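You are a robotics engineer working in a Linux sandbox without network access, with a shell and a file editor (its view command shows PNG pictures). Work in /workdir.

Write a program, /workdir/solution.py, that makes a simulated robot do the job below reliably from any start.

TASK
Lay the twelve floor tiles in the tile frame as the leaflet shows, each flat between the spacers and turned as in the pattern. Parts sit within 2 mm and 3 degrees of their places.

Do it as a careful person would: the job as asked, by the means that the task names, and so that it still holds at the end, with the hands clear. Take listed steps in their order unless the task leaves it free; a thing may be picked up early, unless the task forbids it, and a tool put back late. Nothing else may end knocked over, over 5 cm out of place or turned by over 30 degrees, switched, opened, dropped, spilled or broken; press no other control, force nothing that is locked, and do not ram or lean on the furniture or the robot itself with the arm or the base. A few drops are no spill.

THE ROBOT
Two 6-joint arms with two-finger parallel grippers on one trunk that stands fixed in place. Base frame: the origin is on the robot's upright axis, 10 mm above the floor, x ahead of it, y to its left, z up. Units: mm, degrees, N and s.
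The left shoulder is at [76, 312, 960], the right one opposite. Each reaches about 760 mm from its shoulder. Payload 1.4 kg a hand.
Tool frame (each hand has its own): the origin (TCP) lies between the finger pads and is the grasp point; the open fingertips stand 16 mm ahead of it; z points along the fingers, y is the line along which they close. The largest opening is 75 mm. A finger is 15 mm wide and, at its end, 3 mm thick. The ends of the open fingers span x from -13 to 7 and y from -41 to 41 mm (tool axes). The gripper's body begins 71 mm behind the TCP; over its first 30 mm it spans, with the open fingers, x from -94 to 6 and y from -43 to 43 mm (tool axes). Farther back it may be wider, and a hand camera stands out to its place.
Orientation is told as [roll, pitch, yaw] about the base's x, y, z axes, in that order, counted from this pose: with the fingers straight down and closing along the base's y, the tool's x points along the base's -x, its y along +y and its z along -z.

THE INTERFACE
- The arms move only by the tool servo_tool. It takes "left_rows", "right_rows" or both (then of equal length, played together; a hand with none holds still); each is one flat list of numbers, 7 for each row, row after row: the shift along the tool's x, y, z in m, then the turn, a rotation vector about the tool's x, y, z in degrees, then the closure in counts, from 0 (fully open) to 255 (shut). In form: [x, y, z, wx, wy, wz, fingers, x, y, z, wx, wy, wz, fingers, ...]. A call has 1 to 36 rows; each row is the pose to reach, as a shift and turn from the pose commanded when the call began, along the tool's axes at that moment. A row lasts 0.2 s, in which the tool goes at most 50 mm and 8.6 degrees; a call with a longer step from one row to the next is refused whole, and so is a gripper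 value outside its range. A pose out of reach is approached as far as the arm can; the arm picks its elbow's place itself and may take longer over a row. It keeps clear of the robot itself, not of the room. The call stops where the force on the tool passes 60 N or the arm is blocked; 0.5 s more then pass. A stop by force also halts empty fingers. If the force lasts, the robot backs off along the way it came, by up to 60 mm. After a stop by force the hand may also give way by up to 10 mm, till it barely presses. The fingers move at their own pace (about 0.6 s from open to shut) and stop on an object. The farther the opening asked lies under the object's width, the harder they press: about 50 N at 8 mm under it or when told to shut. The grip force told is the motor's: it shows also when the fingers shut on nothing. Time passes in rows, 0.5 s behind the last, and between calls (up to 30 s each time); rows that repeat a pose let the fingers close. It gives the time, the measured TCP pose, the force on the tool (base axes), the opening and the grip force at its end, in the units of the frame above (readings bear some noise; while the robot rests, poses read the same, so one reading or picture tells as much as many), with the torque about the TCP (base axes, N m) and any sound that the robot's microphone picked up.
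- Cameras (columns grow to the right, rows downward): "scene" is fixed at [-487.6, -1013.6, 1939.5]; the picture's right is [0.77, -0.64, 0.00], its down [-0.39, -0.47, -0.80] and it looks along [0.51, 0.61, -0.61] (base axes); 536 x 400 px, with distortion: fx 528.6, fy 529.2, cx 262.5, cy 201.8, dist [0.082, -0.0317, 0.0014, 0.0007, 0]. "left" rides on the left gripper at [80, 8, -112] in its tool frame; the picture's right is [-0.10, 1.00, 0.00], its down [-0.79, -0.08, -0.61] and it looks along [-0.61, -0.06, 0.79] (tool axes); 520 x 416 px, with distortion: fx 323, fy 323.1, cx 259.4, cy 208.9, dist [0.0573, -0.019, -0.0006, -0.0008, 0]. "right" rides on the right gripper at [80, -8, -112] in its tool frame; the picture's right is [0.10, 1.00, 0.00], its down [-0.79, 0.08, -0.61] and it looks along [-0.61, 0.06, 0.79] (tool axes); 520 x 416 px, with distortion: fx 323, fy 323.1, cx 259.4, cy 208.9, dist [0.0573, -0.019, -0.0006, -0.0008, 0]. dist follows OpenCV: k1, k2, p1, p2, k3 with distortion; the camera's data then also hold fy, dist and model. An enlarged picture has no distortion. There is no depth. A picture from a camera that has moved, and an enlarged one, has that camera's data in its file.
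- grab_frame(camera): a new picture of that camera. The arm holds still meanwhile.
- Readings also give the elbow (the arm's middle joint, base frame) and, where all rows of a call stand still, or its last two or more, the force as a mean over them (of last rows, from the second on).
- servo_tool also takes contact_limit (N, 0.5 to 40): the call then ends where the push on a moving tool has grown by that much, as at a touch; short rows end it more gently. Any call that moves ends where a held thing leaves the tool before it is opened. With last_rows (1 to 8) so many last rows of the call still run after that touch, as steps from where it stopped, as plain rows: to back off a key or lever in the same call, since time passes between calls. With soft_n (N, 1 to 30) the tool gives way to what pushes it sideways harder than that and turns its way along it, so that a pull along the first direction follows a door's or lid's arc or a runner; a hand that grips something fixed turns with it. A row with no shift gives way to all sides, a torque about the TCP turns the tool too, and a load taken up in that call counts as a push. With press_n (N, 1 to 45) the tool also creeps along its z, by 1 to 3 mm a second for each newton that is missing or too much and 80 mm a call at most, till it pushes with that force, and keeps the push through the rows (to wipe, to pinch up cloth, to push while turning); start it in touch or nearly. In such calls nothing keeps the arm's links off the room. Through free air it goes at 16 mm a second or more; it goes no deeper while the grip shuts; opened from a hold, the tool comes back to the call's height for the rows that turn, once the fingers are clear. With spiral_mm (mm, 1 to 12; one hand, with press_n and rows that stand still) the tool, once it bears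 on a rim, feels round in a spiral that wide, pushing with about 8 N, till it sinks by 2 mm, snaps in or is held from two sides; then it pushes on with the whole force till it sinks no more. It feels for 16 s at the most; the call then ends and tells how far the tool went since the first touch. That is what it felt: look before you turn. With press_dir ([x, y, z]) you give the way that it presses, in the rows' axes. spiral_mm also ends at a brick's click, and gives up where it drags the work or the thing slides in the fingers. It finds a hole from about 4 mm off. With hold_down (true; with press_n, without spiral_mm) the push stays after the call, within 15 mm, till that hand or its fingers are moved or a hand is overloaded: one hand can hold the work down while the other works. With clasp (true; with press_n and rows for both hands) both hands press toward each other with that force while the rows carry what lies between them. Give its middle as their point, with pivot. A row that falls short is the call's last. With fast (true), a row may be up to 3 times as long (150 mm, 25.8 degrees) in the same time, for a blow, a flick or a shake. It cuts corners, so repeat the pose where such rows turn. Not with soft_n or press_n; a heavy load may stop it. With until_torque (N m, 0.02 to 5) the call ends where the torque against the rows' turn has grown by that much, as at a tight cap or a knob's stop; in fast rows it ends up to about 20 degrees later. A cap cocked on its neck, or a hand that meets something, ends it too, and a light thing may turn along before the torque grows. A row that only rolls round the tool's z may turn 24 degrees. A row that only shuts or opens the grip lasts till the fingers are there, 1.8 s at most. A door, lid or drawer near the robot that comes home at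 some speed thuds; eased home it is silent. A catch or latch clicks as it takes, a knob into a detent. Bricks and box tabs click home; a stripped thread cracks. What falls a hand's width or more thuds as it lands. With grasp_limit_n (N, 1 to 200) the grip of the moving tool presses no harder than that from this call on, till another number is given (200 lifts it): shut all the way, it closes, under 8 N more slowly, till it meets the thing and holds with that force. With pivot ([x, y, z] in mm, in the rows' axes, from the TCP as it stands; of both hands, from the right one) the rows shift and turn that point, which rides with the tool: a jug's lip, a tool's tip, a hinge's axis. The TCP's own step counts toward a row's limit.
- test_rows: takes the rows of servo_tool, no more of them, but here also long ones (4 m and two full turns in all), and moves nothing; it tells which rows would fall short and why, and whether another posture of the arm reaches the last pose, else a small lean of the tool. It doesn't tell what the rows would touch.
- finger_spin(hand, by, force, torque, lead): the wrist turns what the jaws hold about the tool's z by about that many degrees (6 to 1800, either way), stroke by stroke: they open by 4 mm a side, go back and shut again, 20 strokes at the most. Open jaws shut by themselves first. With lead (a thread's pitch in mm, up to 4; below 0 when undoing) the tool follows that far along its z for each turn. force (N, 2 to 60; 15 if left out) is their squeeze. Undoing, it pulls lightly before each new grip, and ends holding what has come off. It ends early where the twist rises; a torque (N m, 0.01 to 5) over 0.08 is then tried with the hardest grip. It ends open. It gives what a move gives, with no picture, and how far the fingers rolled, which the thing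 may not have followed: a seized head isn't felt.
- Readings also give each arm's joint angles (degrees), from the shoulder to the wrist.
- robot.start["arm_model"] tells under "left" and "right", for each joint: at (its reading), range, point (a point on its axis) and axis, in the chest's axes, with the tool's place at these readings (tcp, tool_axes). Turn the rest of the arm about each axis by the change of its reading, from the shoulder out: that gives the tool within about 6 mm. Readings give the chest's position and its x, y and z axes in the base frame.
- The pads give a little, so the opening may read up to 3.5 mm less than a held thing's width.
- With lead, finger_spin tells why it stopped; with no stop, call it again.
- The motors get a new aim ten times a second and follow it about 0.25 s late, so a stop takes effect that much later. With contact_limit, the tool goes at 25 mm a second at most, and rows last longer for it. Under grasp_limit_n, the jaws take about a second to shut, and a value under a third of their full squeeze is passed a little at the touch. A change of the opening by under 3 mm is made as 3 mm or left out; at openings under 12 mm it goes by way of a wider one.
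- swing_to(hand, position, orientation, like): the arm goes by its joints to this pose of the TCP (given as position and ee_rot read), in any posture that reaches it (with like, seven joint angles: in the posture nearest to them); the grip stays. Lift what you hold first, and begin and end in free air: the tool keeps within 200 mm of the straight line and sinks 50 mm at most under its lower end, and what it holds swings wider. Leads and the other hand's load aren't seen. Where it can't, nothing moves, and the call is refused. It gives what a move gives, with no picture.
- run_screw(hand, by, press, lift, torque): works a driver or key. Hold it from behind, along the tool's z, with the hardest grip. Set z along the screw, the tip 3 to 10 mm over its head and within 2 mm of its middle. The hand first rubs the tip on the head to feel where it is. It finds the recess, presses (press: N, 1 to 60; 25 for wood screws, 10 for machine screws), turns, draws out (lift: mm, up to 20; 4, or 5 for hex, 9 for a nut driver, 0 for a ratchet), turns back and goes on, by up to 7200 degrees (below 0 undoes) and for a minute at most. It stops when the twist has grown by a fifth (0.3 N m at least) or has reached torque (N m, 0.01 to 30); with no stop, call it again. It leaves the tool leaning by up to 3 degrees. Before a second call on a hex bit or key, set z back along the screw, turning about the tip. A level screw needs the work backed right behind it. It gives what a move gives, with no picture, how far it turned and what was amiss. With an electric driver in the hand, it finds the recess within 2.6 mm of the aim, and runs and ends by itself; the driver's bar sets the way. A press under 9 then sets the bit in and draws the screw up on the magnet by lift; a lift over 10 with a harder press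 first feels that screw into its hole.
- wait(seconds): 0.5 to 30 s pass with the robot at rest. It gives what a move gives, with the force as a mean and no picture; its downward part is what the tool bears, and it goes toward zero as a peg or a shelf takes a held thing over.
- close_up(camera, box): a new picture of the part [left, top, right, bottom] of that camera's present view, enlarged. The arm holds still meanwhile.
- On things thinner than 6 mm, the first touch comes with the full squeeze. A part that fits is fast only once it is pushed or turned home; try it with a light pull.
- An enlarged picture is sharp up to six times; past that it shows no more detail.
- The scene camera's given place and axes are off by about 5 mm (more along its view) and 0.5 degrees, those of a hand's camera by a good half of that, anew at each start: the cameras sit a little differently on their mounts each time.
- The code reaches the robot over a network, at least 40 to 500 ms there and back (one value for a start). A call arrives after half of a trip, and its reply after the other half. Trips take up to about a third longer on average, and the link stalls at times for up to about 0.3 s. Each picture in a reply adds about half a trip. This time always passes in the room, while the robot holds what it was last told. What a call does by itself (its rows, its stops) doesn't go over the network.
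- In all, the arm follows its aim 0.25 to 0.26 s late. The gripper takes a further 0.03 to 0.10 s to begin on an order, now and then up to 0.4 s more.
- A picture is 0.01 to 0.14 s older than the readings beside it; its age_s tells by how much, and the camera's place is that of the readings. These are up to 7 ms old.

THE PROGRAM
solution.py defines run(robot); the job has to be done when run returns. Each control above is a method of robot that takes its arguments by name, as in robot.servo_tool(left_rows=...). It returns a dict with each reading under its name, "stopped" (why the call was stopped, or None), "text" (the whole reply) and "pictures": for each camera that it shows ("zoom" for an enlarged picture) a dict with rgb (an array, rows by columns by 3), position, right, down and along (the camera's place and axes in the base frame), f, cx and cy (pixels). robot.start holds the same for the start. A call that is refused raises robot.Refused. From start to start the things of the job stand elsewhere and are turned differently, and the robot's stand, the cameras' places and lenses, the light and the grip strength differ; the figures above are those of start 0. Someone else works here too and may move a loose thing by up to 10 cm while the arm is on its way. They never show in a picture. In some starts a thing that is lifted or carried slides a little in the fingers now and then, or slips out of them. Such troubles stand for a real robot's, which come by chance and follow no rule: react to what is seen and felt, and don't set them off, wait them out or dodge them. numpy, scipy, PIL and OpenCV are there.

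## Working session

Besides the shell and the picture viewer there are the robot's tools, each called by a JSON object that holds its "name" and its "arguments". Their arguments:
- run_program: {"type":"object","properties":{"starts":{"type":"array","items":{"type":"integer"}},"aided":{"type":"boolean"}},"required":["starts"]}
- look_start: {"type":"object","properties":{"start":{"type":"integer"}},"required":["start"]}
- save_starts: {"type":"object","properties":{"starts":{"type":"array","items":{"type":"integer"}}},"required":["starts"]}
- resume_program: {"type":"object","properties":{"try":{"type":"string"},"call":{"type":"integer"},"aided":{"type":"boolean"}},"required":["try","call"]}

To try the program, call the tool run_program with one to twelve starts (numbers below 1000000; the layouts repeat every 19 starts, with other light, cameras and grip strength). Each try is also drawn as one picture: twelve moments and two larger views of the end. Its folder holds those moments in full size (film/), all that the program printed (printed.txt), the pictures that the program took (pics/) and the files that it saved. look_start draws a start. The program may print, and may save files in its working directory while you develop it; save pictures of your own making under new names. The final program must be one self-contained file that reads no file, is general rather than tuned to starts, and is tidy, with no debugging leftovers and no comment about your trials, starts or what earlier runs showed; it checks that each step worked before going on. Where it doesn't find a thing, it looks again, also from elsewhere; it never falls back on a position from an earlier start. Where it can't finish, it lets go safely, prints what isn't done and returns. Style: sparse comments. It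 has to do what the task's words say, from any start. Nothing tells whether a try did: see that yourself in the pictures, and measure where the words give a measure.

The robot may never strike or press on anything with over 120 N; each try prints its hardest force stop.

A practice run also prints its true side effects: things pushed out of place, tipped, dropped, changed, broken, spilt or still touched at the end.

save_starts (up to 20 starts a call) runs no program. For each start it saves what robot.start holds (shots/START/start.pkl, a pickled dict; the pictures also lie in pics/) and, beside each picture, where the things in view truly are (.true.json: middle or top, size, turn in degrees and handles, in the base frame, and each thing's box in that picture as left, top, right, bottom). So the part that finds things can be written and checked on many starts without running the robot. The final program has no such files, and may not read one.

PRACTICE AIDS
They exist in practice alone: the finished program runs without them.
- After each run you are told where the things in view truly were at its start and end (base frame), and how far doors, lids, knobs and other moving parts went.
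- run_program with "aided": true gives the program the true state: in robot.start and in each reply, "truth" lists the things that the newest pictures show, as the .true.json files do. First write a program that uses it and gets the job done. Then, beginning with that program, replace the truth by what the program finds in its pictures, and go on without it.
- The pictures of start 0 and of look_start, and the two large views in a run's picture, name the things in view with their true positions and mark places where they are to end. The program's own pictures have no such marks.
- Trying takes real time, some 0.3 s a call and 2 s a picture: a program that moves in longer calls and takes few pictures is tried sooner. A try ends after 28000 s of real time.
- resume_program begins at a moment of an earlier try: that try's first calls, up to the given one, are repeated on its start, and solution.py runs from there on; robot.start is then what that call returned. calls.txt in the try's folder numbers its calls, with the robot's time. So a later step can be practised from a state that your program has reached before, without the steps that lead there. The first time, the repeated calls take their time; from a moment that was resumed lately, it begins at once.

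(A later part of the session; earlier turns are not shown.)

```bash
cd /workdir; cat src/c_shapes.py src/d_vision.py
```

```text
# ---------------------------------------------------------------- shapes
# A tile's origin is the middle of its top, with x toward the middle of the pattern.
# An upset tile's origin is the middle of its uppermost side; on edge, its face looks along x.
# The frame's origin is the middle of the rim's top, with x along the long rows.

HALF, THICK, PITCH, ROUNDING, DECAL = 24.5, 16.0, 53.0, 0.56, 0.1
RIM_OUT, RIM_IN = (125.9, 99.4), (104.95, 78.45)
RIM_HEIGHT, BED, SPACER_TOP, SEATED_TOP = 21.0, -5.65, -1.0, 10.0
COLOURS = ("red", "blue", "yellow")
HALF_SIZES = np.array([(HALF, HALF, THICK / 2), (HALF, HALF, THICK / 2), (THICK / 2, HALF, HALF)])
CHANNELS = {"white": lambda c: c.min(-1), "light": lambda c: c.mean(-1), "lit": lambda c: c[..., 0],
            "green": lambda c: c[..., 1], "red": lambda c: c @ (1, -1, 0), "blue": lambda c: c @ (-1, 0, 1),
            "yellow": lambda c: c @ (1, 0, -1),
            "same": lambda c: -norm((c - c[:, -3:].mean(1, keepdims=True)) @ (np.eye(3) - 0.2), axis=-1)}
BLOOM = np.array([0.25, 0.25, 0.25, 0, 0, 0, 0, 0])
ALWAYS = (0, 0, 0, -1)


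def line(a, b, toward, channel, n, shown=ALWAYS, also=ALWAYS, rounding=0):
    """Edge points: place, tangent, the side where the channel is higher, the channel, the radius
    by which the edge is rounded, and two planes beyond which the camera must be to see it."""
    a, b = np.array(a, float), np.array(b, float)
    return [np.r_[a + (b - a) * (k + 0.5) / n, (b - a) / norm(b - a), toward, list(CHANNELS).index(channel), rounding,
                  shown, also] for k in range(n)]


def arc(centre, radius, first, last, outward, channel, n):
    return [line((*centre, DECAL) + r @ (radius, -1, 0), (*centre, DECAL) + r @ (radius, 1, 0), outward * r[:, 0],
                 channel, 1)[0] for r in map(rz, np.linspace(first, last, n))]


def is_mark(colour, x, y):
    if colour == "red":
        r = np.hypot(x - 24.6, y - 24.6)
        return (r < 12.03) | (r > 28.56) & (r < 38.45)
    if colour == "blue":
        return (abs(y) < (x - 6.76) * 0.774) | (x < -3.76) & (x > -13.8)
    return abs(y) < (x + 17.64) * 0.4886


def is_bright(colour, x, y):
    if colour == "yellow":
        return ~is_mark(colour, x, y) | (np.hypot(x - HALF, y) < 8.4)
    return is_mark(colour, x, y)


def brightness(colour, rgb):
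    return CHANNELS["lit" if colour == "yellow" else "white"](rgb)


def mark_edges(colour):
    if colour == "red":
        return (arc((24.62, 24.62), 12.03, 198, 252, -1, "white", 8)
                + arc((24.62, 24.62), 28.56, 189, 261, 1, "white", 20)
                + arc((24.62, 24.62), 38.45, 187, 263, -1, "white", 26))
    if colour == "blue":
        edges = (line((-3.76, -23, DECAL), (-3.76, 23, DECAL), (-1, 0, 0), "white", 20)
                 + line((-13.8, -23, DECAL), (-13.8, 23, DECAL), (1, 0, 0), "white", 20))
        for s in (-1, 1):
            edges += line((22.66, s * 12.32, DECAL), (8.72, s * 1.54, DECAL), (1, -s, 0), "white", 12)
        return edges
    edges = arc((24.36, 0), 8.35, 115, 245, -1, "light", 12)
    for s in (-1, 1):
        edges += line((21.3, s * 19.01, DECAL), (-14.6, s * 1.47, DECAL), (-0.5, s, 0), "lit", 22)
    return edges


def tile_edges(colour, with_foot):
    edges, h, top, foot = mark_edges(colour), 24.42 - ROUNDING, -ROUNDING, ROUNDING - 15.92
    for side in map(rz, (0, 90, 180, 270)):
        out = side[:, 0]
        far = line(side @ (h, -22, top), side @ (h, 22, top), side @ (-1, 0, -1), "same", 18, (*-out, -HALF),
                   rounding=ROUNDING)
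        edges += [e for e in far if not any(is_mark(colour, *(e[:2] + d * e[3:5])) for d in (-2, 2))]
        if colour != "yellow":
            near = line(side @ (24.42, -24, -0.37), side @ (24.42, 24, -0.37), -out, "white", 32, (*out, 32))
            edges += [e for e in near if all(is_mark(colour, *(e[:2] + d * e[3:5])) for d in (-1.5, 1.5))]
        for s in (-1, 1):
            for channel, z in ((colour, -1.5), ("same", -7.5))[:1 + with_foot]:
                edges += line(side @ (h, s * h, z), side @ (h, s * h, z - 6), side @ (0, -s, 0), channel, 7,
                              (*out, 2 * HALF), (*-s * side[:, 1], -HALF), ROUNDING)
        for channel in (colour, "same") if with_foot else ():
            edges += line(side @ (h, -24, foot), side @ (h, 24, foot), side @ (-1, 0, 1), channel, 6,
                          (*out, 2 * HALF), rounding=ROUNDING)
    return np.array(edges)


def block_edges(colour, lie):
    """The outline and the inner edges of a tile, whatever its pattern."""
    edges, size = [], HALF_SIZES[lie]
    middle = np.array([0, 0, -size[2]])
    for a, b in itertools.permutations(np.r_[np.eye(3), -np.eye(3)], 2):
        if a @ b == 0:
            at, along = middle + (a + b) * (size - ROUNDING), np.cross(a, b) * (size - 1)
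            front, side = (np.r_[n, n @ (middle + n * size)] for n in (a, b))
            ends, n = (at - along, at + along), round(norm(along) / 2.5)
            for channel in (colour, "same"):
                edges += line(*ends, -a - b, channel, n, front, -side, ROUNDING)
            edges += line(*ends, a - b, "same", n // 2, front + (0, 0, 0, 30), side + (0, 0, 0, 30))
    return np.array(edges)


def frame_edges():
    edges = []
    for k, side in enumerate(map(rz, (0, 90, 180, 270))):
        for size, z, toward, channel, beyond in ((RIM_OUT, 0, -1, "yellow", -1), (RIM_OUT, -4.5, -1, "yellow", 1),
                                                 (RIM_IN, 0, 1, "yellow", 1), (RIM_IN, BED, -1, "white", -1)):
            r = 0.75 * (z == 0)
            x, y = size[k % 2] + toward * r, size[1 - k % 2] - 3
            edges += line(side @ (x, -y, z - r), side @ (x, y, z - r), side @ (toward, 0, 0), channel, 50,
                          (*beyond * side[:, 0], beyond * x), rounding=r)
        across, along = ((4, 3), (3, 4))[k % 2]
        for i, j in itertools.product(range(1, across), range(along)):
            x, y = (i - across / 2) * PITCH - 1.14, (j - (along - 1) / 2) * PITCH
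            edges += line(side @ (x, y - 19, -2.52), side @ (x, y + 19, -2.52), side @ (-1, 0, -1),
                          "light", 9, (*-side[:, 0], -x), rounding=2.22)
    return np.array(edges)


def finger_edges(opening):
    edges = []
    for s, (a, b, toward, n) in itertools.product((-1, 1), FINGER_OUTLINE):
        a, b = ((x, s * (y + opening / 2), z) for x, y, z in (a, b))
        edges += line(a, b, np.multiply(toward, (1, s, 1)), "green", n)
    return np.array(edges)


def tile_template(colour, yaw):
    """A tile's top in 2 mm cells: its extent, and its brightness with mean 0 and norm 1."""
    x, y = np.tensordot(rz(-yaw)[:2, :2], np.mgrid[-49:50, -49:50] * 2 / 3, 1)
    extent, bright = (cv2.resize(a.astype(np.float32), (33, 33), interpolation=cv2.INTER_AREA)
                      for a in (np.maximum(abs(x), abs(y)) < HALF - 2, is_bright(colour, x, y)))
    pattern = bright - np.average(bright, weights=extent)
    return extent, extent * pattern / np.sqrt((extent * pattern ** 2).sum())


def frame_template(yaw, cell):
    reach = int(180 / cell)
    x, y = abs(np.tensordot(rz(-yaw)[:2, :2], np.mgrid[-reach:reach + 1, -reach:reach + 1] * cell, 1))
    off = abs(np.maximum(x - RIM_IN[0], y - RIM_IN[1]) - 10.4)
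    return np.select([off < 10, off < 12, off < 22], [1.0, 0, -1.0]).astype(np.float32)


TILE_EDGES = {c: tile_edges(c, False) for c in COLOURS}
CLOSE_EDGES = {c: tile_edges(c, True) for c in COLOURS}
BLOCK_EDGES = {(c, lie): block_edges(c, lie) for c in COLOURS for lie in (FACE_DOWN, ON_EDGE)}
FRAME_EDGES = frame_edges()
FINGER_OUTLINE = [((4.5, 0, 16), (-4, 0, 16), (0, -1, 0), 14),
                  ((-9, 0, 11.2), (-19, 0, -2.1), (0, -1, 0), 8),
                  ((7, 3.09, 14), (7, 5.57, 0), (0, 1, 0), 14),
                  ((6.97, 0.4, 16), (6.68, 1.4, 16), (1, 0, 1), 3)]


def outline(x, y, n):
    t = np.linspace(-1, 1, n)
    return np.array([p for a in t for s in (-1, 1) for p in ((a * x, s * y, 0), (s * x, a * y, 0))])


TILE_CORNERS = HALF_SIZES[:, None] * list(itertools.product((-1, 1), (-1, 1), (-2, 0)))
TILE_TOP = np.mgrid[-23:24:2, -23:24:2, 0:1].reshape(3, -1).T
TILE_OUTLINE, RIM_OUTLINE = outline(HALF, HALF, 15), outline(*RIM_OUT, 40)


class Cell:
    """A place in the pattern: every tile turns its x side (a red one its x-y corner) inward."""

    def __init__(self, column, row):
        x, y = (column - 1.5) * PITCH, (row - 1) * PITCH
        at_end, outer = column in (0, 3), row != 1
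        self.column, self.row = column, row
        self.colour = "red" if at_end and outer else "blue" if at_end or outer else "yellow"
        inward = np.arctan2(-np.sign(y), -np.sign(x) * (at_end or not outer)) / RAD
        self.pose = pose((x, y, SEATED_TOP), rz(inward - 45 * (self.colour == "red")))
        self.laid, self.checked = None, False
# ---------------------------------------------------------------- seeing

WIDE, TIPS = (0, 0, 520, 416), (130, 110, 390, 318)
RIGID, TILE_DOUBT = np.full(6, 1e-3), np.array([4, 4, 8, 10, 10, 6])
TINTS = {"red": (2.3, -2.3, 0), "blue": (-2.4, 0, 2.4), "yellow": (-1.7, 5, -3.3)}
BLOCK_SIDES = [(0, 1, 3, 2), (4, 6, 7, 5), (0, 4, 5, 1), (2, 3, 7, 6), (0, 2, 6, 4), (1, 5, 7, 3)]
JOLTS = np.random.default_rng(0).normal(size=(90, 6))


def white_balance(picture):
    """Colour gains that turn the gripper's body, low in a wide picture, to its true grey."""
    grey = np.median(picture["rgb"][365:400, 170:350].reshape(-1, 3), axis=0) / (1, 1, 1.05) + 2
    return grey.mean() / grey


class View:
    """One undistorted picture from a hand camera, with the gripper masked out."""

    def __init__(self, picture, tool, camera, opening, gain):
        self.f, self.centre = picture["f"], np.array([picture["cx"], picture["cy"]]) - 0.5
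        self.tool, self.pose = tool, tool @ camera
        self.rgb = np.asarray(picture["rgb"], np.float32) * gain.astype(np.float32)
        self.free = np.ones(self.rgb.shape[:2], np.uint8)
        hulls = [itertools.product((-96, 9), (-80, 80), (-100, -54))]
        for s in (-1, 1):
            hulls += [[(x, s * (opening / 2 + y), z) for x, ys, z in part for y in ys] for part in (
                ((8, (-1, 4), 17), (-8, (-1, 4), 17), (11, (-1, 8), -4), (-29, (-1, 8), -4)),
                ((11, (-1, 8), -4), (-29, (-1, 8), -4), (12, (-1, 30), -56), (-80, (-1, 30), -56)))]
        for hull in hulls:
            pixels = self.project(apply(tool, list(hull)))[0]
            cv2.fillConvexPoly(self.free, cv2.convexHull(np.round(pixels).astype(np.int32)), 0)
        self.free = cv2.erode(self.free, np.ones((3, 3)), borderValue=0)

    def project(self, points):
        local = (points - self.pose[:3, 3]) @ self.pose[:3, :3]
        return self.centre + self.f * local[..., :2] / np.maximum(local[..., 2:], 8), local

    def sample(self, image, pixels, **how):
        u, v = np.moveaxis(pixels.astype(np.float32), -1, 0)
        return cv2.remap(image, u, v, how.pop("way", cv2.INTER_LINEAR), **how)

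    def shows(self, points, blockers=()):
        pixels, local = self.project(points)
        clear = (self.sample(self.free, pixels[None], way=cv2.INTER_NEAREST)[0] > 0) & (local[:, 2] > 30)
        box = np.array([[-HALF - 1, -HALF - 1, -THICK], [HALF + 1, HALF + 1, 0.7]])[:, None]
        for T in blockers:
            eye = apply(inv(T), self.pose[:3, 3])
            hits = (box - eye) / (apply(inv(T), points) - eye + 1e-9)
            enter, leave = hits.min(0).max(1), hits.max(0).min(1)
            clear &= (enter > leave) | (enter > 1)
        return clear

    def find_edges(self, edges, T, reach, blockers=()):
        """Seeks each visible edge point across its edge; gives the points, the pixels found,
        the normals and how many points should show."""
        eye = apply(inv(T), self.pose[:3, 3])
        edges = edges[(edges[:, 11:].reshape(-1, 2, 4) @ (*eye, -1) > 0).all(1)]
        edges = edges[self.shows(apply(T, edges[:, :3]), blockers)]
        if not len(edges):
            return np.zeros((0, 3)), np.zeros((0, 2)), np.zeros((0, 2)), 0
        pixels, along, across = (self.project(apply(T, edges[:, :3] + 0.1 * d))[0]
                                 for d in (0, edges[:, 3:6], edges[:, 6:9]))
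        along = (along - pixels) / norm(along - pixels, axis=1, keepdims=True)
        normal = along[:, ::-1] * (1, -1)
        normal *= np.sign(((across - pixels) * normal).sum(1, keepdims=True))
        depth = np.maximum(self.project(apply(T, edges[:, :3]))[1][:, 2], 30)
        outset = edges[:, 10] * self.f / depth + BLOOM[edges[:, 9].astype(int)]
        steps = np.arange(-np.ceil(reach) - 3, np.ceil(reach) + 3.1, 0.5)
        grid = pixels[:, None] + (steps - outset[:, None])[..., None] * normal[:, None]
        colours = sum(self.sample(self.rgb, grid + aside * along[:, None], borderMode=cv2.BORDER_REPLICATE)
                      for aside in (-1, 0, 1)) / 3
        profile = np.zeros(grid.shape[:2])
        for c, channel in enumerate(CHANNELS.values()):
            profile[edges[:, 9] == c] = channel(colours[edges[:, 9] == c])
        slope = 2 * gaussian_filter1d(profile, 1.8, axis=1, order=1)
        peak = (slope >= np.roll(slope, 1, 1)) & (slope >= np.roll(slope, -1, 1))
        k = (slope * peak / (1 + (2 * steps / reach) ** 2))[:, 6:-6].argmax(1) + 6
        a, b, c = (slope[np.arange(len(k)), k + d] for d in (-1, 0, 1))
        shift = steps[k] + 0.25 * (a - c) / np.minimum(a - 2 * b + c, -1e-6)
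        good = (b > 2.5) & (b >= a) & (b >= c)
        return edges[good, :3], (pixels + shift[:, None] * normal)[good], normal[good], len(edges)

    def likeness(self, colour, T, blockers=()):
        """The correlation of a tile's pattern at T with the picture."""
        points = TILE_TOP[self.shows(apply(T, TILE_TOP), blockers)]
        if len(points) < 0.4 * len(TILE_TOP):
            return 0
        seen = brightness(colour, self.sample(self.rgb, self.project(apply(T, points))[0][None])[0])
        seen, due = (a - a.mean() for a in (seen, is_bright(colour, *points.T[:2])))
        return seen @ due / (norm(seen) * norm(due) + 1e-9)

    def plan(self, T, half, cell):
        """The picture as seen from straight above the xy plane of T, and where it is valid."""
        grid = np.mgrid[-half:half + 1, -half:half + 1, 0:1][..., 0].transpose(1, 2, 0) * cell
        pixels, local = self.project(apply(T, grid))
        valid = (self.sample(self.free, pixels, way=cv2.INTER_NEAREST) > 0) & (local[..., 2] > 30)
        valid &= local[..., 2] < 650
        return self.sample(cv2.GaussianBlur(self.rgb, (0, 0), 0.7), pixels), valid


class Part:
    """A shape that rides on a body, with some play; after a fit, it tells how well it matched."""

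    def __init__(self, edges, T=np.eye(4), play=RIGID, solid=False):
        self.edges, self.start, self.pose, self.play, self.solid = edges, T, T, np.array(play, float), solid
        self.matched = self.due = 0


def fit(view, T, doubt, parts, reaches, blockers=()):
    """Fits a body and its parts to the picture's edges; gives the body's pose."""
    start, scale = T, view.f / max(norm(T[:3, 3] - view.pose[:3, 3]), 140)
    stiffness = np.concatenate([doubt] + [p.play for p in parts]) ** -2.0
    for reach in reaches:
        reach = max(2, reach * scale)
        found = [view.find_edges(p.edges, T @ p.pose, reach,
                                 [*blockers, *(T @ o.pose for o in parts if o.solid and o is not p)])
                 for p in parts]
        for _ in range(4):
            pairs = [(start, T)] + [(p.start, p.pose) for p in parts]
            H = np.diag(stiffness)
            pull = stiffness * np.concatenate([gap(inv(now) @ was, np.eye(4)) for was, now in pairs])
            for k, (part, (points, pixels, normal, due)) in enumerate(zip(parts, found)):
                at, local = view.project(apply(T @ part.pose, points))
                miss = ((pixels - at) * normal).sum(1)
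                slope = np.c_[normal, -(normal * local[:, :2]).sum(1) / local[:, 2]] * view.f / local[:, 2:]
                slope = slope @ view.pose[:3, :3].T @ T[:3, :3]
                own = slope @ part.pose[:3, :3]
                J = np.c_[slope, np.cross(apply(part.pose, points), slope) * RAD, own, np.cross(points, own) * RAD]
                weight = 2 / (1 + (miss / max(0.4, reach / 5)) ** 2)
                index = np.r_[0:6, 6 * k + 6:6 * k + 12]
                H[np.ix_(index, index)] += J.T * weight @ J
                pull[index] += J.T * weight @ miss
                part.matched, part.due = (1 / (1 + (miss / max(0.8, scale / 4)) ** 4)).sum(), due
            step = np.linalg.solve(H, pull).reshape(-1, 6)
            T = T @ moved(np.eye(4), step[0])
            for part, v in zip(parts, step[1:]):
                part.pose = part.pose @ moved(np.eye(4), v)
    return T


class Tile:
    def __init__(self, colour, T, match=0, lie=FACE_UP):
        self.colour, self.pose, self.match, self.lie = colour, T, match, lie
        self.sure = match > 0.6

    def corners(self):
        return apply(self.pose, TILE_CORNERS[self.lie])

    def middle(self):
        return self.corners().mean(0)


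def slabs(tiles):
    return [t.pose for t in tiles if t.lie != ON_EDGE]


def fit_tile(view, colour, T, blockers=(), edges=TILE_EDGES, lie=FACE_UP):
    """Fits a tile near T, starting anew from jolted poses while the match is middling."""
    best = Tile(colour, T, 0, lie)
    for k, jolt in enumerate(JOLTS):
        start = (T, best.pose)[k % 2] @ moved(np.eye(4), jolt * TILE_DOUBT) if k > 2 else T
        part = Part(BLOCK_EDGES.get((colour, lie), edges[colour]))
        found = fit(view, start, TILE_DOUBT, [part], (7, 5, 4, 3, 1.5, 0.9, 0.7, 0.7)[(5, 2, 0)[k % 3]:], blockers)
        match = part.matched / max(part.due, 60) * (view.likeness(colour, found, blockers) if lie == FACE_UP else 1)
        if match - 0.005 * apart(found, T) > best.match - 0.005 * apart(best.pose, T):
            best = Tile(colour, found, match, lie)
        if best.match > 0.91 - 0.006 * k or k > 1 and best.match < min(0.25 + 0.015 * k, 0.7):
            return best


TEMPLATE_YAWS = np.arange(0, 360, 7.5)
TEMPLATES = {c: [tile_template(c, yaw) for yaw in TEMPLATE_YAWS] for c in COLOURS}


def guess_tiles(view, plane, radius):
    """Places near the plane's origin that look like a tile's top."""
    half = int(radius / 2) + 16
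    rgb, valid = view.plan(plane, half, 2)
    valid, guesses = valid.astype(np.float32), []
    for colour in COLOURS:
        image, scores = brightness(colour, rgb) * valid, []
        for extent, pattern in TEMPLATES[colour]:
            area, total, squares, match, bias = (cv2.matchTemplate(a, b, cv2.TM_CCORR) for a, b in (
                (valid, extent), (image, extent), (image ** 2, extent), (image, pattern), (valid, pattern)))
            mean = total / np.maximum(area, 1)
            scores.append((match - mean * bias) / np.sqrt(np.maximum(squares - mean * total, 0) + 2e4))
        scores = np.array(scores)
        best = scores.max(0)
        for i, j in zip(*np.nonzero((best > 0.6) & (best == cv2.dilate(best, np.ones((7, 7)))))):
            spot = pose(2.0 * np.array([i + 16 - half, j + 16 - half, 0]), rz(TEMPLATE_YAWS[scores[:, i, j].argmax()]))
            guesses.append(Tile(colour, plane @ spot, best[i, j]))
    return guesses


def find_tiles(view, plane, radius, known=()):
    """Tiles whose tops lie about in the plane, within the radius of its origin."""
    guesses = guess_tiles(view, plane, radius)
    guesses += [Tile(t.colour, t.pose, 0.7) for t in known if t.lie == FACE_UP and apart(t.pose, plane) < radius]
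    tiles = []
    for guess in sorted(guesses, key=lambda g: -g.match)[:30]:
        if all(norm(guess.pose[:3, 3] - t.pose[:3, 3]) > 30 for t in tiles):
            tile = fit_tile(view, guess.colour, guess.pose, slabs(tiles))
            if tile.match > 0.73 and abs((inv(plane) @ tile.pose)[2, 3]) < 28 and tilt_of(tile.pose) < 55:
                tiles.append(tile)
    return tiles


def silhouette(view, tile):
    hull = cv2.convexHull(np.round(view.project(tile.corners())[0]).astype(np.int32))
    return cv2.fillConvexPoly(np.zeros_like(view.free), hull, 1)


def colour_patches(view, colour, level, hidden):
    """Patches of a tile's colour and about its size, as their filled outline and their place."""
    rgb, patches = cv2.GaussianBlur(view.rgb, (0, 0), 1), []
    tint = rgb @ TINTS[colour] / (rgb.max(-1) + 4)
    for least, bridge in itertools.product((1, 1.25, 0.8), (21, 3)):
        mask = cv2.morphologyEx(np.uint8((tint > least) & ~hidden), cv2.MORPH_OPEN, np.ones((3, 3)))
        count, labels = cv2.connectedComponents(cv2.dilate(mask, np.ones((bridge, bridge))))
        for label in range(1, count):
            hull = cv2.convexHull(cv2.findNonZero(mask & (labels == label)))
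            ray = view.pose[:3, :3] @ np.r_[((hull.min(0) + hull.max(0))[0] / 2 - view.centre) / view.f, 1]
            depth = (level - view.pose[2, 3]) / min(ray[2], -0.01)
            if depth < 520 and 450 < cv2.contourArea(hull) * (depth / view.f) ** 2 / norm(ray) < 5500:
                patch = cv2.fillConvexPoly(np.zeros_like(mask), hull, 1)
                if all((patch ^ other).sum() > patch.sum() / 10 for other, _ in patches):
                    patches.append((patch, view.pose[:3, 3] + depth * ray))
    return patches


def guess_block(view, worth, place, lie):
    """The pose near the place in which a tile's silhouette gathers the most worth, by random search."""
    rng, corners = np.random.default_rng(0), TILE_CORNERS[lie]
    middle = corners.mean(0)
    sums = np.cumsum(worth, axis=1, dtype=np.float32)
    trials = np.r_[place, 0, 0, 0] + rng.normal(size=(900, 6)) * (10, 10, 10, 10, 10, 90)
    for spread in (6, 5, 4, 3, 2, 1.5, 1, 0):
        rots = Rotation.from_euler("xyz", trials[:, 3:], degrees=True).as_matrix()
        a = view.project((corners - middle) @ rots.transpose(0, 2, 1) + trials[:, None, :3])[0][:, BLOCK_SIDES]
        step = np.roll(a, -1, axis=2) - a
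        border = a[..., None, :] + step[..., None, :] * np.c_[np.arange(0.5, 6) / 6]
        along = view.sample(sums, border.reshape(len(a), -1, 2), borderMode=cv2.BORDER_REPLICATE)
        inside = (along.reshape(border.shape[:-1]).mean(3) * step[..., 1]).sum(2)
        area = ((a + step / 2)[..., 0] * step[..., 1]).sum(2)
        score = (inside * (area > 0)).sum(1) / (worth > 0).sum()
        score -= 0.002 * norm(trials[:, 3:5], axis=1) + 0.001 * abs(trials[:, 2] - place[2])
        best = np.argsort(-score)[:45]
        T = pose(trials[best[0], :3], rots[best[0]]) @ pose(-middle)
        trials = trials[best].repeat(10, axis=0) + rng.normal(size=(450, 6)) * spread * np.repeat([0.6, 1.2], 3)
    return T, score.max()


def find_blocks(view, colour, plane, radius, known):
    """Things of a tile's shape and colour near the plane's origin that are none of the known tiles."""
    hidden = sum((silhouette(view, t) for t in known if t.colour == colour), np.zeros_like(view.free))
    hidden, blocks = (cv2.dilate(hidden, np.ones((9, 9))) > 0) | (view.free == 0), []
    for patch, place in colour_patches(view, colour, plane[2, 3], hidden):
        for lie in (FACE_DOWN, ON_EDGE) if apart(pose(place), plane) < radius else ():
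            T, score = guess_block(view, np.select([hidden, patch > 0], [0, 1], -1), place, lie)
            if score > 0.7:
                blocks.append(fit_tile(view, colour, T, slabs(known), lie=lie))
    return sorted((b for b in blocks if b.sure and tilt_of(b.pose) < 50), key=lambda b: -b.match)


def read_face(view, block, blockers):
    """The tile that a block is, as told by its broad side in view; None where that is not plain."""
    T = side = block.pose
    if block.lie == ON_EDGE:
        T = T @ pose(rot=rz(180 * (apply(inv(T), view.pose[:3, 3])[0] < 0)))
        side = T @ pose((THICK / 2, 0, -HALF), ry(90))
    eye = apply(inv(side), view.pose[:3, 3])
    if eye[2] < 0.2 * norm(eye) or view.shows(apply(side, TILE_TOP), blockers).mean() < 0.7:
        return None
    faces = [side @ pose(rot=rz(90 * k)) for k in range(4)]
    likeness = [view.likeness(block.colour, face, blockers) for face in faces]
    if max(likeness) < 0.45:
        return Tile(block.colour, T @ pose(rot=rz(180)), block.match, block.lie)
    if max(likeness) > 0.6 and block.lie == ON_EDGE:
        return Tile(block.colour, T, block.match, ON_EDGE)


def identify(views, suspect, plane, known):
    """The tile on which several views of a suspected one agree, or None."""
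    colour, blockers = suspect.colour, slabs(known)
    slopes = [plane] + [plane @ pose(rot=rz(yaw) @ ry(40)) for yaw in range(0, 360, 60)]
    guesses = [t for view in views for slope in slopes for t in find_tiles(view, slope, 30)]
    guesses += [suspect] + [b for view in views for b in find_blocks(view, colour, plane, 45, known)[:3]]
    best, fits = 0.55, []
    for guess in guesses:
        if guess.colour == colour and all(norm(guess.middle() - t.middle()) > 12 for t in known):
            tiles = [fit_tile(view, colour, guess.pose, blockers, lie=guess.lie) for view in views]
            agreement = np.mean([t.match - 0.015 * norm(gap(t.pose, guess.pose)) for t in tiles])
            agreement += 0.15 * (guess.lie == FACE_UP)
            if agreement > best:
                best, fits = agreement, sorted(zip(views, tiles), key=lambda f: norm(gap(f[1].pose, guess.pose)))
    tiles = (t if t.lie == FACE_UP else read_face(view, t, blockers) for view, t in fits if t.sure)
    return next(filter(None, tiles), None)


def guess_frame(view, plane, radius):
    """The score and pose of the rim's best match near the plane's origin, and the best pose across it."""
    half = int(radius / 4) + 45
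    rgb, valid = view.plan(plane, half, 4)
    r, g, b = np.moveaxis(rgb / (rgb.max(-1, keepdims=True) + 8), -1, 0)
    hue = (g - b) / np.maximum(r - b, 0.05)
    brown = np.clip((r - b - 0.2) / 0.35, 0, 1) * np.exp(-((hue - 0.42) / 0.3) ** 4)
    image = np.where(valid, brown - 0.4, 0).astype(np.float32)
    matches = []
    for yaw in range(0, 180, 3):
        template = frame_template(yaw, 4)
        _, score, _, (j, i) = cv2.minMaxLoc(cv2.matchTemplate(image, template, cv2.TM_CCORR))
        spot = pose(4.0 * np.array([i + 45 - half, j + 45 - half, 0]), rz(yaw))
        matches.append((score / (template > 0).sum(), yaw, plane @ spot))
    score, yaw, best = max(matches)
    return score, [best, max(m for m in matches if abs(wrap(m[1] - yaw, 180)) > 80)[2]]


def fit_camera(pictures, mount):
    """The camera's place on the gripper, from pictures of the fingertips at known openings."""
    views = [View(p, np.eye(4), mount, opening, np.ones(3)) for p, opening in pictures]
    edges = [finger_edges(opening) for _, opening in pictures]
    shifts = np.mgrid[-7:7.1:0.35, -7:7.1:0.35, -6:7:2].reshape(3, -1).T @ mount[:3, :3].T
    score = 0
    for view, e in zip(views, edges):
        view.free[:] = 1
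        blurred = cv2.GaussianBlur(view.rgb[..., 1], (0, 0), 1)
        outer, inner = (view.sample(blurred, view.project(e[:, :3] + d * e[:, 6:9] + shifts[:, None])[0])
                        for d in (0.6, -0.6))
        score += np.tanh((outer - inner) / 15).sum(1)
    shift = shifts[score.argmax()]
    for reach in (5, 4, 3, 2, 2, 2):
        H, pull, matched = np.eye(3) / 25, -shift / 25, 0
        for view, e in zip(views, edges):
            points, pixels, normal, _ = view.find_edges(e, pose(shift), reach)
            at, local = view.project(points + shift)
            miss = ((pixels - at) * normal).sum(1)
            J = np.c_[normal, -(normal * local[:, :2]).sum(1) / local[:, 2]] * view.f / local[:, 2:] @ mount[:3, :3].T
            weight = 1 / (1 + (miss / (reach / 4)) ** 2)
            H, pull, matched = H + J.T * weight @ J, pull + J.T * weight @ miss, matched + (abs(miss) < 1).sum()
        shift = shift + np.linalg.solve(H, pull)
    return pose(-shift) @ mount, matched / sum(map(len, edges))
```

```bash
cd /workdir; cat src/e_bench.py src/f_plan.py; cat dev/toss.py dev/mess.py dev/fault.py
```

```text
# ---------------------------------------------------------------- what is known of the bench

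ARM_DOUBT = np.array([0.8, 0.7, 1.2, 2, 2.5, 2.5, 8, 5, 6, 0.4, 0.7, 0.01])
LAID_PLAY = (0.7, 0.7, 0.1, 0.05, 0.05, 1)
NEAR_DOUBT, FAR_DOUBT = np.array([6, 6, 3, 1, 1, 1]), np.array([12, 12, 15, 3, 3, 3])


class Bench:
    """The frame, the tiles, and each arm's errors, which are learnt from views of the frame."""

    def __init__(self, arms):
        self.arms = arms
        self.cells = [Cell(column, row) for row in range(3) for column in range(4)]
        self.loose = []
        self.frame = None
        self.state = np.zeros(28)
        self.cov = np.diag(np.r_[ARM_DOUBT, ARM_DOUBT, np.full(4, 50)] ** 2)
        for arm in arms:
            self.update(lambda x: (self.tool(arm, x) - arm.reading)[:3, 3], np.full(3, 3.0))

    def tool(self, arm, state):
        x = state[12 * self.arms.index(arm):]
        return forward(arm.side, arm.q + x[:6]) @ moved(np.eye(4), x[6:12])

    def update(self, misfit, noise):
        """One Kalman step toward misfit(state) == 0."""
        error = misfit(self.state)
        H = np.array([misfit(self.state + d) - error for d in np.eye(28) * 0.01]).T * 100
        gain = self.cov @ H.T @ inv(H @ self.cov @ H.T + np.diag(noise ** 2))
        self.state, self.cov = self.state - gain @ error, self.cov - gain @ H @ self.cov
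        for arm, x in zip(self.arms, self.state[:24].reshape(2, 12)):
            arm.offsets, arm.flange = x[:6], moved(np.eye(4), x[6:])

    def learn(self, arm, seen, afresh=False):
        """Takes in a sighting of the frame; afresh where it is new or has been moved."""
        def frame(x):
            return pose(x[24:27], rz(x[27]))

        if afresh:
            self.state[24:] = *seen[:3, 3], yaw_of(seen)
            self.cov[24:], self.cov[:, 24:] = 0, 0
        self.cov[24:, 24:] += np.diag([50, 50, 50, 50] if afresh else [0.3, 0.3, 0, 0.1]) ** 2
        tool_in_frame = inv(seen) @ arm.tool
        self.update(lambda x: gap(frame(x) @ tool_in_frame, self.tool(arm, x)), np.repeat([1, 0.25], 3))
        self.frame = frame(self.state)
        arm.floor = self.frame[2, 3] + SEATED_TOP

    def laid(self):
        return [c for c in self.cells if c.laid is not None]

    def tiles(self):
        return self.loose + [Tile(c.colour, self.frame @ c.laid) for c in self.laid()]

    def missing(self):
        """The colours of the tiles that are neither laid nor known to lie about."""
        due, known = ([thing.colour for thing in things] for things in (self.cells, self.tiles()))
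        return [c for c in COLOURS for _ in range(due.count(c) - known.count(c))]

    def on_frame(self, tile):
        return (abs(apply(inv(self.frame) @ tile.pose, TILE_OUTLINE)[:, :2]) < RIM_OUT).all(1).any()

    def can_slide(self, tile):
        return tile.lie != ON_EDGE and (abs((inv(self.frame) @ tile.pose)[:2, 3]) > RIM_OUT).any()

    def covered(self, tile):
        return any(apart(t.pose, tile.pose) < 2 * HALF and t.pose[2, 3] > tile.pose[2, 3] + 4 for t in self.loose)

    def fit_frame(self, view, guesses, doubt, blockers=()):
        """The frame's pose as this view shows it, or None, and how many edge points tell so.
        The poorer the best match so far, the more often the fit starts anew from a jolted pose."""
        share, matched, best = 0, 0, None
        for k, jolt in enumerate(JOLTS):
            start = guesses[k % len(guesses)] if share < 0.4 or k % 3 < 2 else best
            start = start @ moved(np.eye(4), jolt * doubt * (k >= len(guesses)))
            parts = [Part(FRAME_EDGES)] + [Part(TILE_EDGES[c.colour], c.laid, LAID_PLAY, True) for c in self.laid()]
            reaches = (12, 9, 6, 4, 3, 2, 1, 0.6, 0.6)[3 * (k % 4 < 2):]
            T = fit(view, start, doubt, parts, reaches, blockers)
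            count, due = sum(p.matched for p in parts), max(100, sum(p.due for p in parts))
            if count / due > share:
                share, matched, best = count / due, count, T
            if share > 0.9 - 0.0025 * k:
                return best, matched
        return None, 0

    def sight_frame(self, arm, view, blockers=()):
        """Follows the frame from close by; gives its pose where the arm now reckons it."""
        seen, _ = self.fit_frame(view, [self.frame], NEAR_DOUBT, blockers)
        if seen is None or tilt_of(seen) > 4:
            raise FrameLost("the frame is not where it was")
        self.learn(arm, seen, afresh=norm(gap(inv(seen) @ view.tool, inv(self.frame) @ view.tool)[:3]) > 8)
        correction = arm.tool @ inv(view.tool)
        view.tool, view.pose = arm.tool, correction @ view.pose
        return correction @ seen

    def sight_tiles(self, view, plane, radius):
        """Brings the list of loose tiles up to date within the radius of the plane's origin."""
        found = find_tiles(view, plane, radius, self.loose)
        for tile in list(self.loose):
            others = slabs(t for t in self.loose if t is not tile)
            inside = tile.lie == FACE_UP and abs((inv(plane) @ tile.pose)[:2, 3]).max() < radius - 25
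            in_sight = inside and view.shows(apply(tile.pose, 1.3 * TILE_OUTLINE), others).mean() > 0.9
            if in_sight or any(apart(tile.pose, t.pose) < 36 for t in found):
                self.loose.remove(tile)
        self.loose += found
        self.drop_laid()
        return [t for t in found if t in self.loose]

    def drop_laid(self):
        """Strikes the tiles that are laid from the list of loose ones."""
        for T in (self.frame @ c.laid for c in self.laid()):
            self.loose = [t for t in self.loose if apart(t.pose, T) > 22 or t.pose[2, 3] > T[2, 3] + 9]

    def seated(self, view, frame, cell):
        """The pose, in the frame, of a tile that lies flat and rightly turned in the cell, or None."""
        others = [frame @ c.laid for c in self.laid()]
        flat = Part(TILE_EDGES[cell.colour], cell.pose, LAID_PLAY)
        fit(view, frame, RIGID, [flat], (3, 2, 1, 0.6, 0.6), others)
        free = fit_tile(view, cell.colour, frame @ flat.pose, others)
        shift, off = gap(flat.pose, cell.pose), gap(inv(frame) @ free.pose, cell.pose)
        level = free.sure and norm(off[3:5]) < 3.2 and off[2] < 2.2 and flat.matched > 0.7 * flat.due
        if level and norm(shift[:2]) < 2.2 and abs(shift[5]) < 2.8:
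            return flat.pose

    def obstacles(self, tile, T):
        """Points along the upper edges of the frame and of all other tiles, in the axes of T."""
        edges = [apply(t.pose, TILE_OUTLINE * HALF_SIZES[t.lie] / HALF) for t in self.tiles() if t is not tile]
        return apply(inv(T), np.vstack(edges + [apply(self.frame, RIM_OUTLINE)]))

    def finger_room(self, tile, k, depth):
        """The narrower of the two gaps that the fingers would stand in."""
        x, y, z = self.obstacles(tile, tile.pose @ pose(rot=rz(90 * k))).T
        return (abs(y[(abs(x) < 13 + depth) & (z > -depth - 0.5)]) - HALF).min(initial=40)

    def neighbours(self, cell):
        """Directions, in the cell's own axes, in which laid tiles adjoin it."""
        steps = [(inv(cell.pose) @ c.pose)[:3, 3] for c in self.laid()]
        return np.array([s / PITCH for s in steps if 1 < norm(s) < PITCH + 1]).reshape(-1, 3)

    def fingers_in_joints(self, cell, k):
        return round(abs(self.neighbours(cell) @ rz(90 * k)[:, 1]).sum())
# ---------------------------------------------------------------- planning

DEEP, SHALLOW = 8.0, 4.5
LEANS = {FACE_UP: (0, 8, 16, 22, 28, 33, 38),
         FACE_DOWN: (0, 14, 28, 38, 42),
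         ON_EDGE: (-40, -30, -20, 0, 10, 20, 30, 40, 48)}
# By how much an upset tile may be rolled about the fingers' line, and at what cost.
ROLLS = {FACE_DOWN: {90: 0, 85: 1, 80: 3, 0: 12}, ON_EDGE: {-70: 0, -55: 2, -40: 4, 0: 12}}
FINGERTIPS = np.array([(x, y, 16) for x in (-5.5, 6.5) for y in (-HALF, HALF)])
DRAG_LENGTH = 35


def grasp(k, lean, depth=DEEP, lie=FACE_UP):
    """The tool's pose on a tile: only the thin fingertips reach down beside it.
    A tile that lies face down is taken near the end that is to come up."""
    rot = facing(90 * k, lean)
    p = -rot @ (min(3, lean / 5), 0, 16) - (lie == FACE_DOWN) * rz(90 * k)[:, 0] * lean / 3.2
    p[2] = -depth - 6 * (lie == ON_EDGE) - (FINGERTIPS @ rot.T)[:, 2].min()
    return pose(p, rot)


def effort(arm, T):
    """How awkward it is to work at this pose; infinite where it is out of reach."""
    margin = min(arm.margin(T), arm.margin(raised(T, 50)) + 2)
    if margin < 3:
        return np.inf
    overhang = apply(T, [(-94, y, -71) for y in (-50, 50)])[:, 0].max() - 640
    return 0.15 * max(0, 12 - margin) + 0.03 * max(0, overhang) + 20 * T[2, 1] ** 2


def holds(arms, T, failures=(), lie=FACE_UP):
    """Every way to hold a tile at this pose, with its cost; what has failed there costs more."""
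    failed = [hold for place, hold in failures if apart(place, T) < 20]
    costs = {(arm, k, lean): effort(arm, T @ grasp(k, lean, lie=lie)) + abs(lean) / 25 + (lean / 30) ** 2
             + sum(3 + 3 * (hold[0] is arm) + 6 * (hold[1] == k) for hold in failed)
             for arm in arms for k in range(0, 4, 1 + (lie == ON_EDGE)) for lean in LEANS[lie]}
    return {hold: cost for hold, cost in costs.items() if cost < np.inf}


def ways_to_take(bench, tile, failures):
    """The holds for a tile where it lies; none for one that has to be dragged clear first."""
    rooms = [max(bench.finger_room(tile, k, DEEP), min(8, bench.finger_room(tile, k, SHALLOW))) for k in (0, 1)]
    cramped = [0.5 * max(0, 16 - room) + 3 * max(0, 8 - room) for room in rooms]
    tries = sum(apart(place, tile.pose) < 20 for place, _ in failures)
    return {hold: cost + cramped[hold[1] % 2] for hold, cost in holds(bench.arms, tile.pose, failures, tile.lie).items()
            if rooms[hold[1] % 2] > 4 and tries < 4 or not bench.can_slide(tile)}


def plan(bench, cell, spot, failures):
    """The best tile to take next, how to hold it, and where to set it down if it must be turned,
    handed over or cleared off the frame. None where no tile can be brought to the cell."""
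    into = {hold: cost + 0.7 * bench.fingers_in_joints(cell, hold[1])
            for hold, cost in holds(bench.arms, bench.frame @ cell.pose, failures).items()}
    yaws = [] if spot is None else range(0, 360, 15)
    stages = [(T, holds(bench.arms, T)) for T in (pose(spot, rz(yaw)) for yaw in yaws)]
    options = []
    for tile in bench.loose:
        fitting = tile.colour == cell.colour
        in_the_way = bench.on_frame(tile) or any(
            bench.covered(t) and apart(t.pose, tile.pose) < 2 * HALF for t in bench.loose)
        if tile.lie != FACE_UP or bench.covered(tile) or not (fitting or in_the_way):
            continue
        out = {hold: cost - 100 * in_the_way for hold, cost in ways_to_take(bench, tile, failures).items()}
        options += [(out[hold] + into[hold], tile, hold, None) for hold in out if fitting and hold in into]
        for T, there in stages:
            onward = min((there[hold] + into[hold] for hold in into if hold in there), default=np.inf)
            onward = min(onward, 30) if in_the_way else onward
            options += [(out[hold] + there[hold] + onward + 6, tile, hold, T) for hold in out if hold in there]
    return cheapest(options)


def plan_roll(bench, tile, spot, failures):
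    """How to hold an upset tile and how to set it down so that it comes nearer to face up, or None."""
    options = []
    for (arm, k, lean), cost in ways_to_take(bench, tile, failures).items():
        hand = grasp(k, lean, lie=tile.lie)
        for (roll, extra), yaw in itertools.product(ROLLS[tile.lie].items(), range(0, 360, 15)):
            T = resting(spot, rz(yaw) @ ry(roll) @ rz(-90 * k * (tile.lie == FACE_DOWN)), tile.lie)
            # With the fingers' line toward the shoulder, the hand can lean far to either side.
            askew = abs(abs(arm.solve(T @ hand)[5]) - 85) / 30
            options.append((cost + extra + effort(arm, T @ hand) + askew, (arm, k, lean), T))
    return cheapest(options)


def plan_drag(bench, tile, tries):
    """The arm, its pose with the fingertips on the tile, and a shift toward room and reach, or None."""
    def merit(shift):
        T = pose(shift) @ tile.pose
        room = abs(bench.obstacles(tile, T)[:, :2]).max(1).min() - HALF
        return min(room, 18) - 0.4 * norm(T[:2, 3] - (400, np.clip(T[1, 3], -300, 300)))

    shift = sorted((DRAG_LENGTH * rz(a)[:, 0] for a in range(0, 360, 20)), key=merit)[-1 - 2 * tries]
    options = []
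    for arm, lean, short in itertools.product(bench.arms, LEANS[FACE_DOWN], (0, 14)):
        bearing = rz(arm.bearing(tile.pose[:3, 3]))
        T = pose(tile.pose[:3, 3] - short * bearing[:, 0], bearing) @ grasp(0, lean, 0)
        options.append((effort(arm, T) + effort(arm, pose(shift) @ T) + lean / 25 + short / 4, arm, T, shift))
    return cheapest(options)


def resting(spot, rot, lie):
    """The pose of a tile that is turned so and touches the bench where a flat one has its top at the spot."""
    corners = TILE_CORNERS[lie] @ rot.T
    return pose(spot - (*corners[:, :2].mean(0), corners[:, 2].min() + THICK), rot)


def cheapest(options):
    cost, *choice = min(options, key=lambda option: option[0], default=(np.inf,))
    return choice if cost < np.inf else None
def toss(s,arm,place,rng,lo=70,hi=135):
    b=s.bench; level=s.rim_level()-RIM_HEIGHT; want=rng.uniform(lo,hi); opts=[]
    for _ in range(1500):
        ang=want-abs(rng.normal()*12)
        T=pose((*place,level+70),rz(rng.uniform(0,360))@rx(ang)@rz(rng.choice(4)*90+rng.normal()*10))@pose((0,0,8))@inv(s.held.pose)
        low=apply(T,HAND_CORNERS+[(-110,y,-140) for y in (-70,70)])[:,2].min(); up=max(0,level+55-low); T=raised(T,up)
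        if arm.margin(T)>4 and apply(T,HAND_CORNERS)[:,0].max()<640: opts.append((up+2*abs(ang-want),up,ang,T))
    if opts:
        _,up,ang,T=min(opts,key=lambda o:o[0]); s.visit(arm,raised(arm.tool,70)); s.visit(arm,raised(T,40)); arm.go(T,pace=8)
        say('TOSS',s.held.colour,place,round(up),round(ang))
    arm.grip(75); s.held=None; arm.go(raised(arm.tool,70)); s.trail=[arm.tool[:2,3]]
def work(s):
    b=s.bench
    def steps(n):
        while b.frame is None or len(b.laid())<n:
            try: s.step()
            except Setback as e: s.frame_found&=not isinstance(e,FrameLost)
    steps(1); rng=np.random.default_rng(int(b.frame[0,3]*1000)); steps(rng.choice([1,3,4]))
    places=[]; Job.lifted=lambda s,T:raised(T,max(0,s.rim_level()+100-T[2,3]))
    for i in range(4):
        try:
            s.free_hands()
            while True:
                p=b.frame[:2,3]+rng.uniform((-150,-190),(80,190)) if i else b.laid()[-1].pose[:2,3]@b.frame[:2,:2].T+b.frame[:2,3]+rng.uniform((-70,-40),(-20,40))
                if p[0]<590 and all(norm(p-q)>120 for q in places): break
            c=[(cost-h[2]/8,t,h) for t in b.loose for h,cost in holds(s.arms,t.pose).items() if b.finger_room(t,h[1],DEEP)>14 and h[0].side*p[1]>-40]
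            _,t,h=min(c,key=lambda o:o[0])
            if s.pick(t,h,DEEP): toss(s,h[0],p,rng); places.append(p)
        except Setback as e: say('!!',e)
    N['tag']='mess'; print('mess at call',N['calls'])
    for p in sorted(places,key=lambda p:p[1]):
        for d,sw in ((340,0),(300,40),(300,-40),(210,0)):
            with contextlib.suppress(Setback): s.look_at((*p,s.rim_level()+7),d,sw)
    for a in s.arms: s.park(a)
Job.work=work
_lay=Job.lay; F={'n':0}
def lay(s,arm,cell):
    if 'rng' not in F: F['rng']=np.random.default_rng(int(abs(s.bench.frame[0,3])*1000)); F['at']=set(F['rng'].choice(np.arange(2,12),3,replace=False))
    rng=F['rng']; k=len(s.bench.laid())
    if k in F['at']:
        F['at'].remove(k)
        kind=rng.choice(3)
        off=[np.r_[rng.uniform(-45,45,2),50],np.r_[rng.uniform(-12,12,2),28],np.r_[rng.uniform(-3,3,2),22]][kind]
        s.visit(arm,s.bench.frame@cell.pose@pose(off,rz(rng.uniform(-1,1)*(25,6,2)[kind]))@inv(s.held.pose))
        say('FAULT',show(cell),off); print('FAULT',show(cell),off)
        arm.grip(56); arm.grip(0)
        raise Setback('dropped')
    _lay(s,arm,cell)
Job.lay=lay
```

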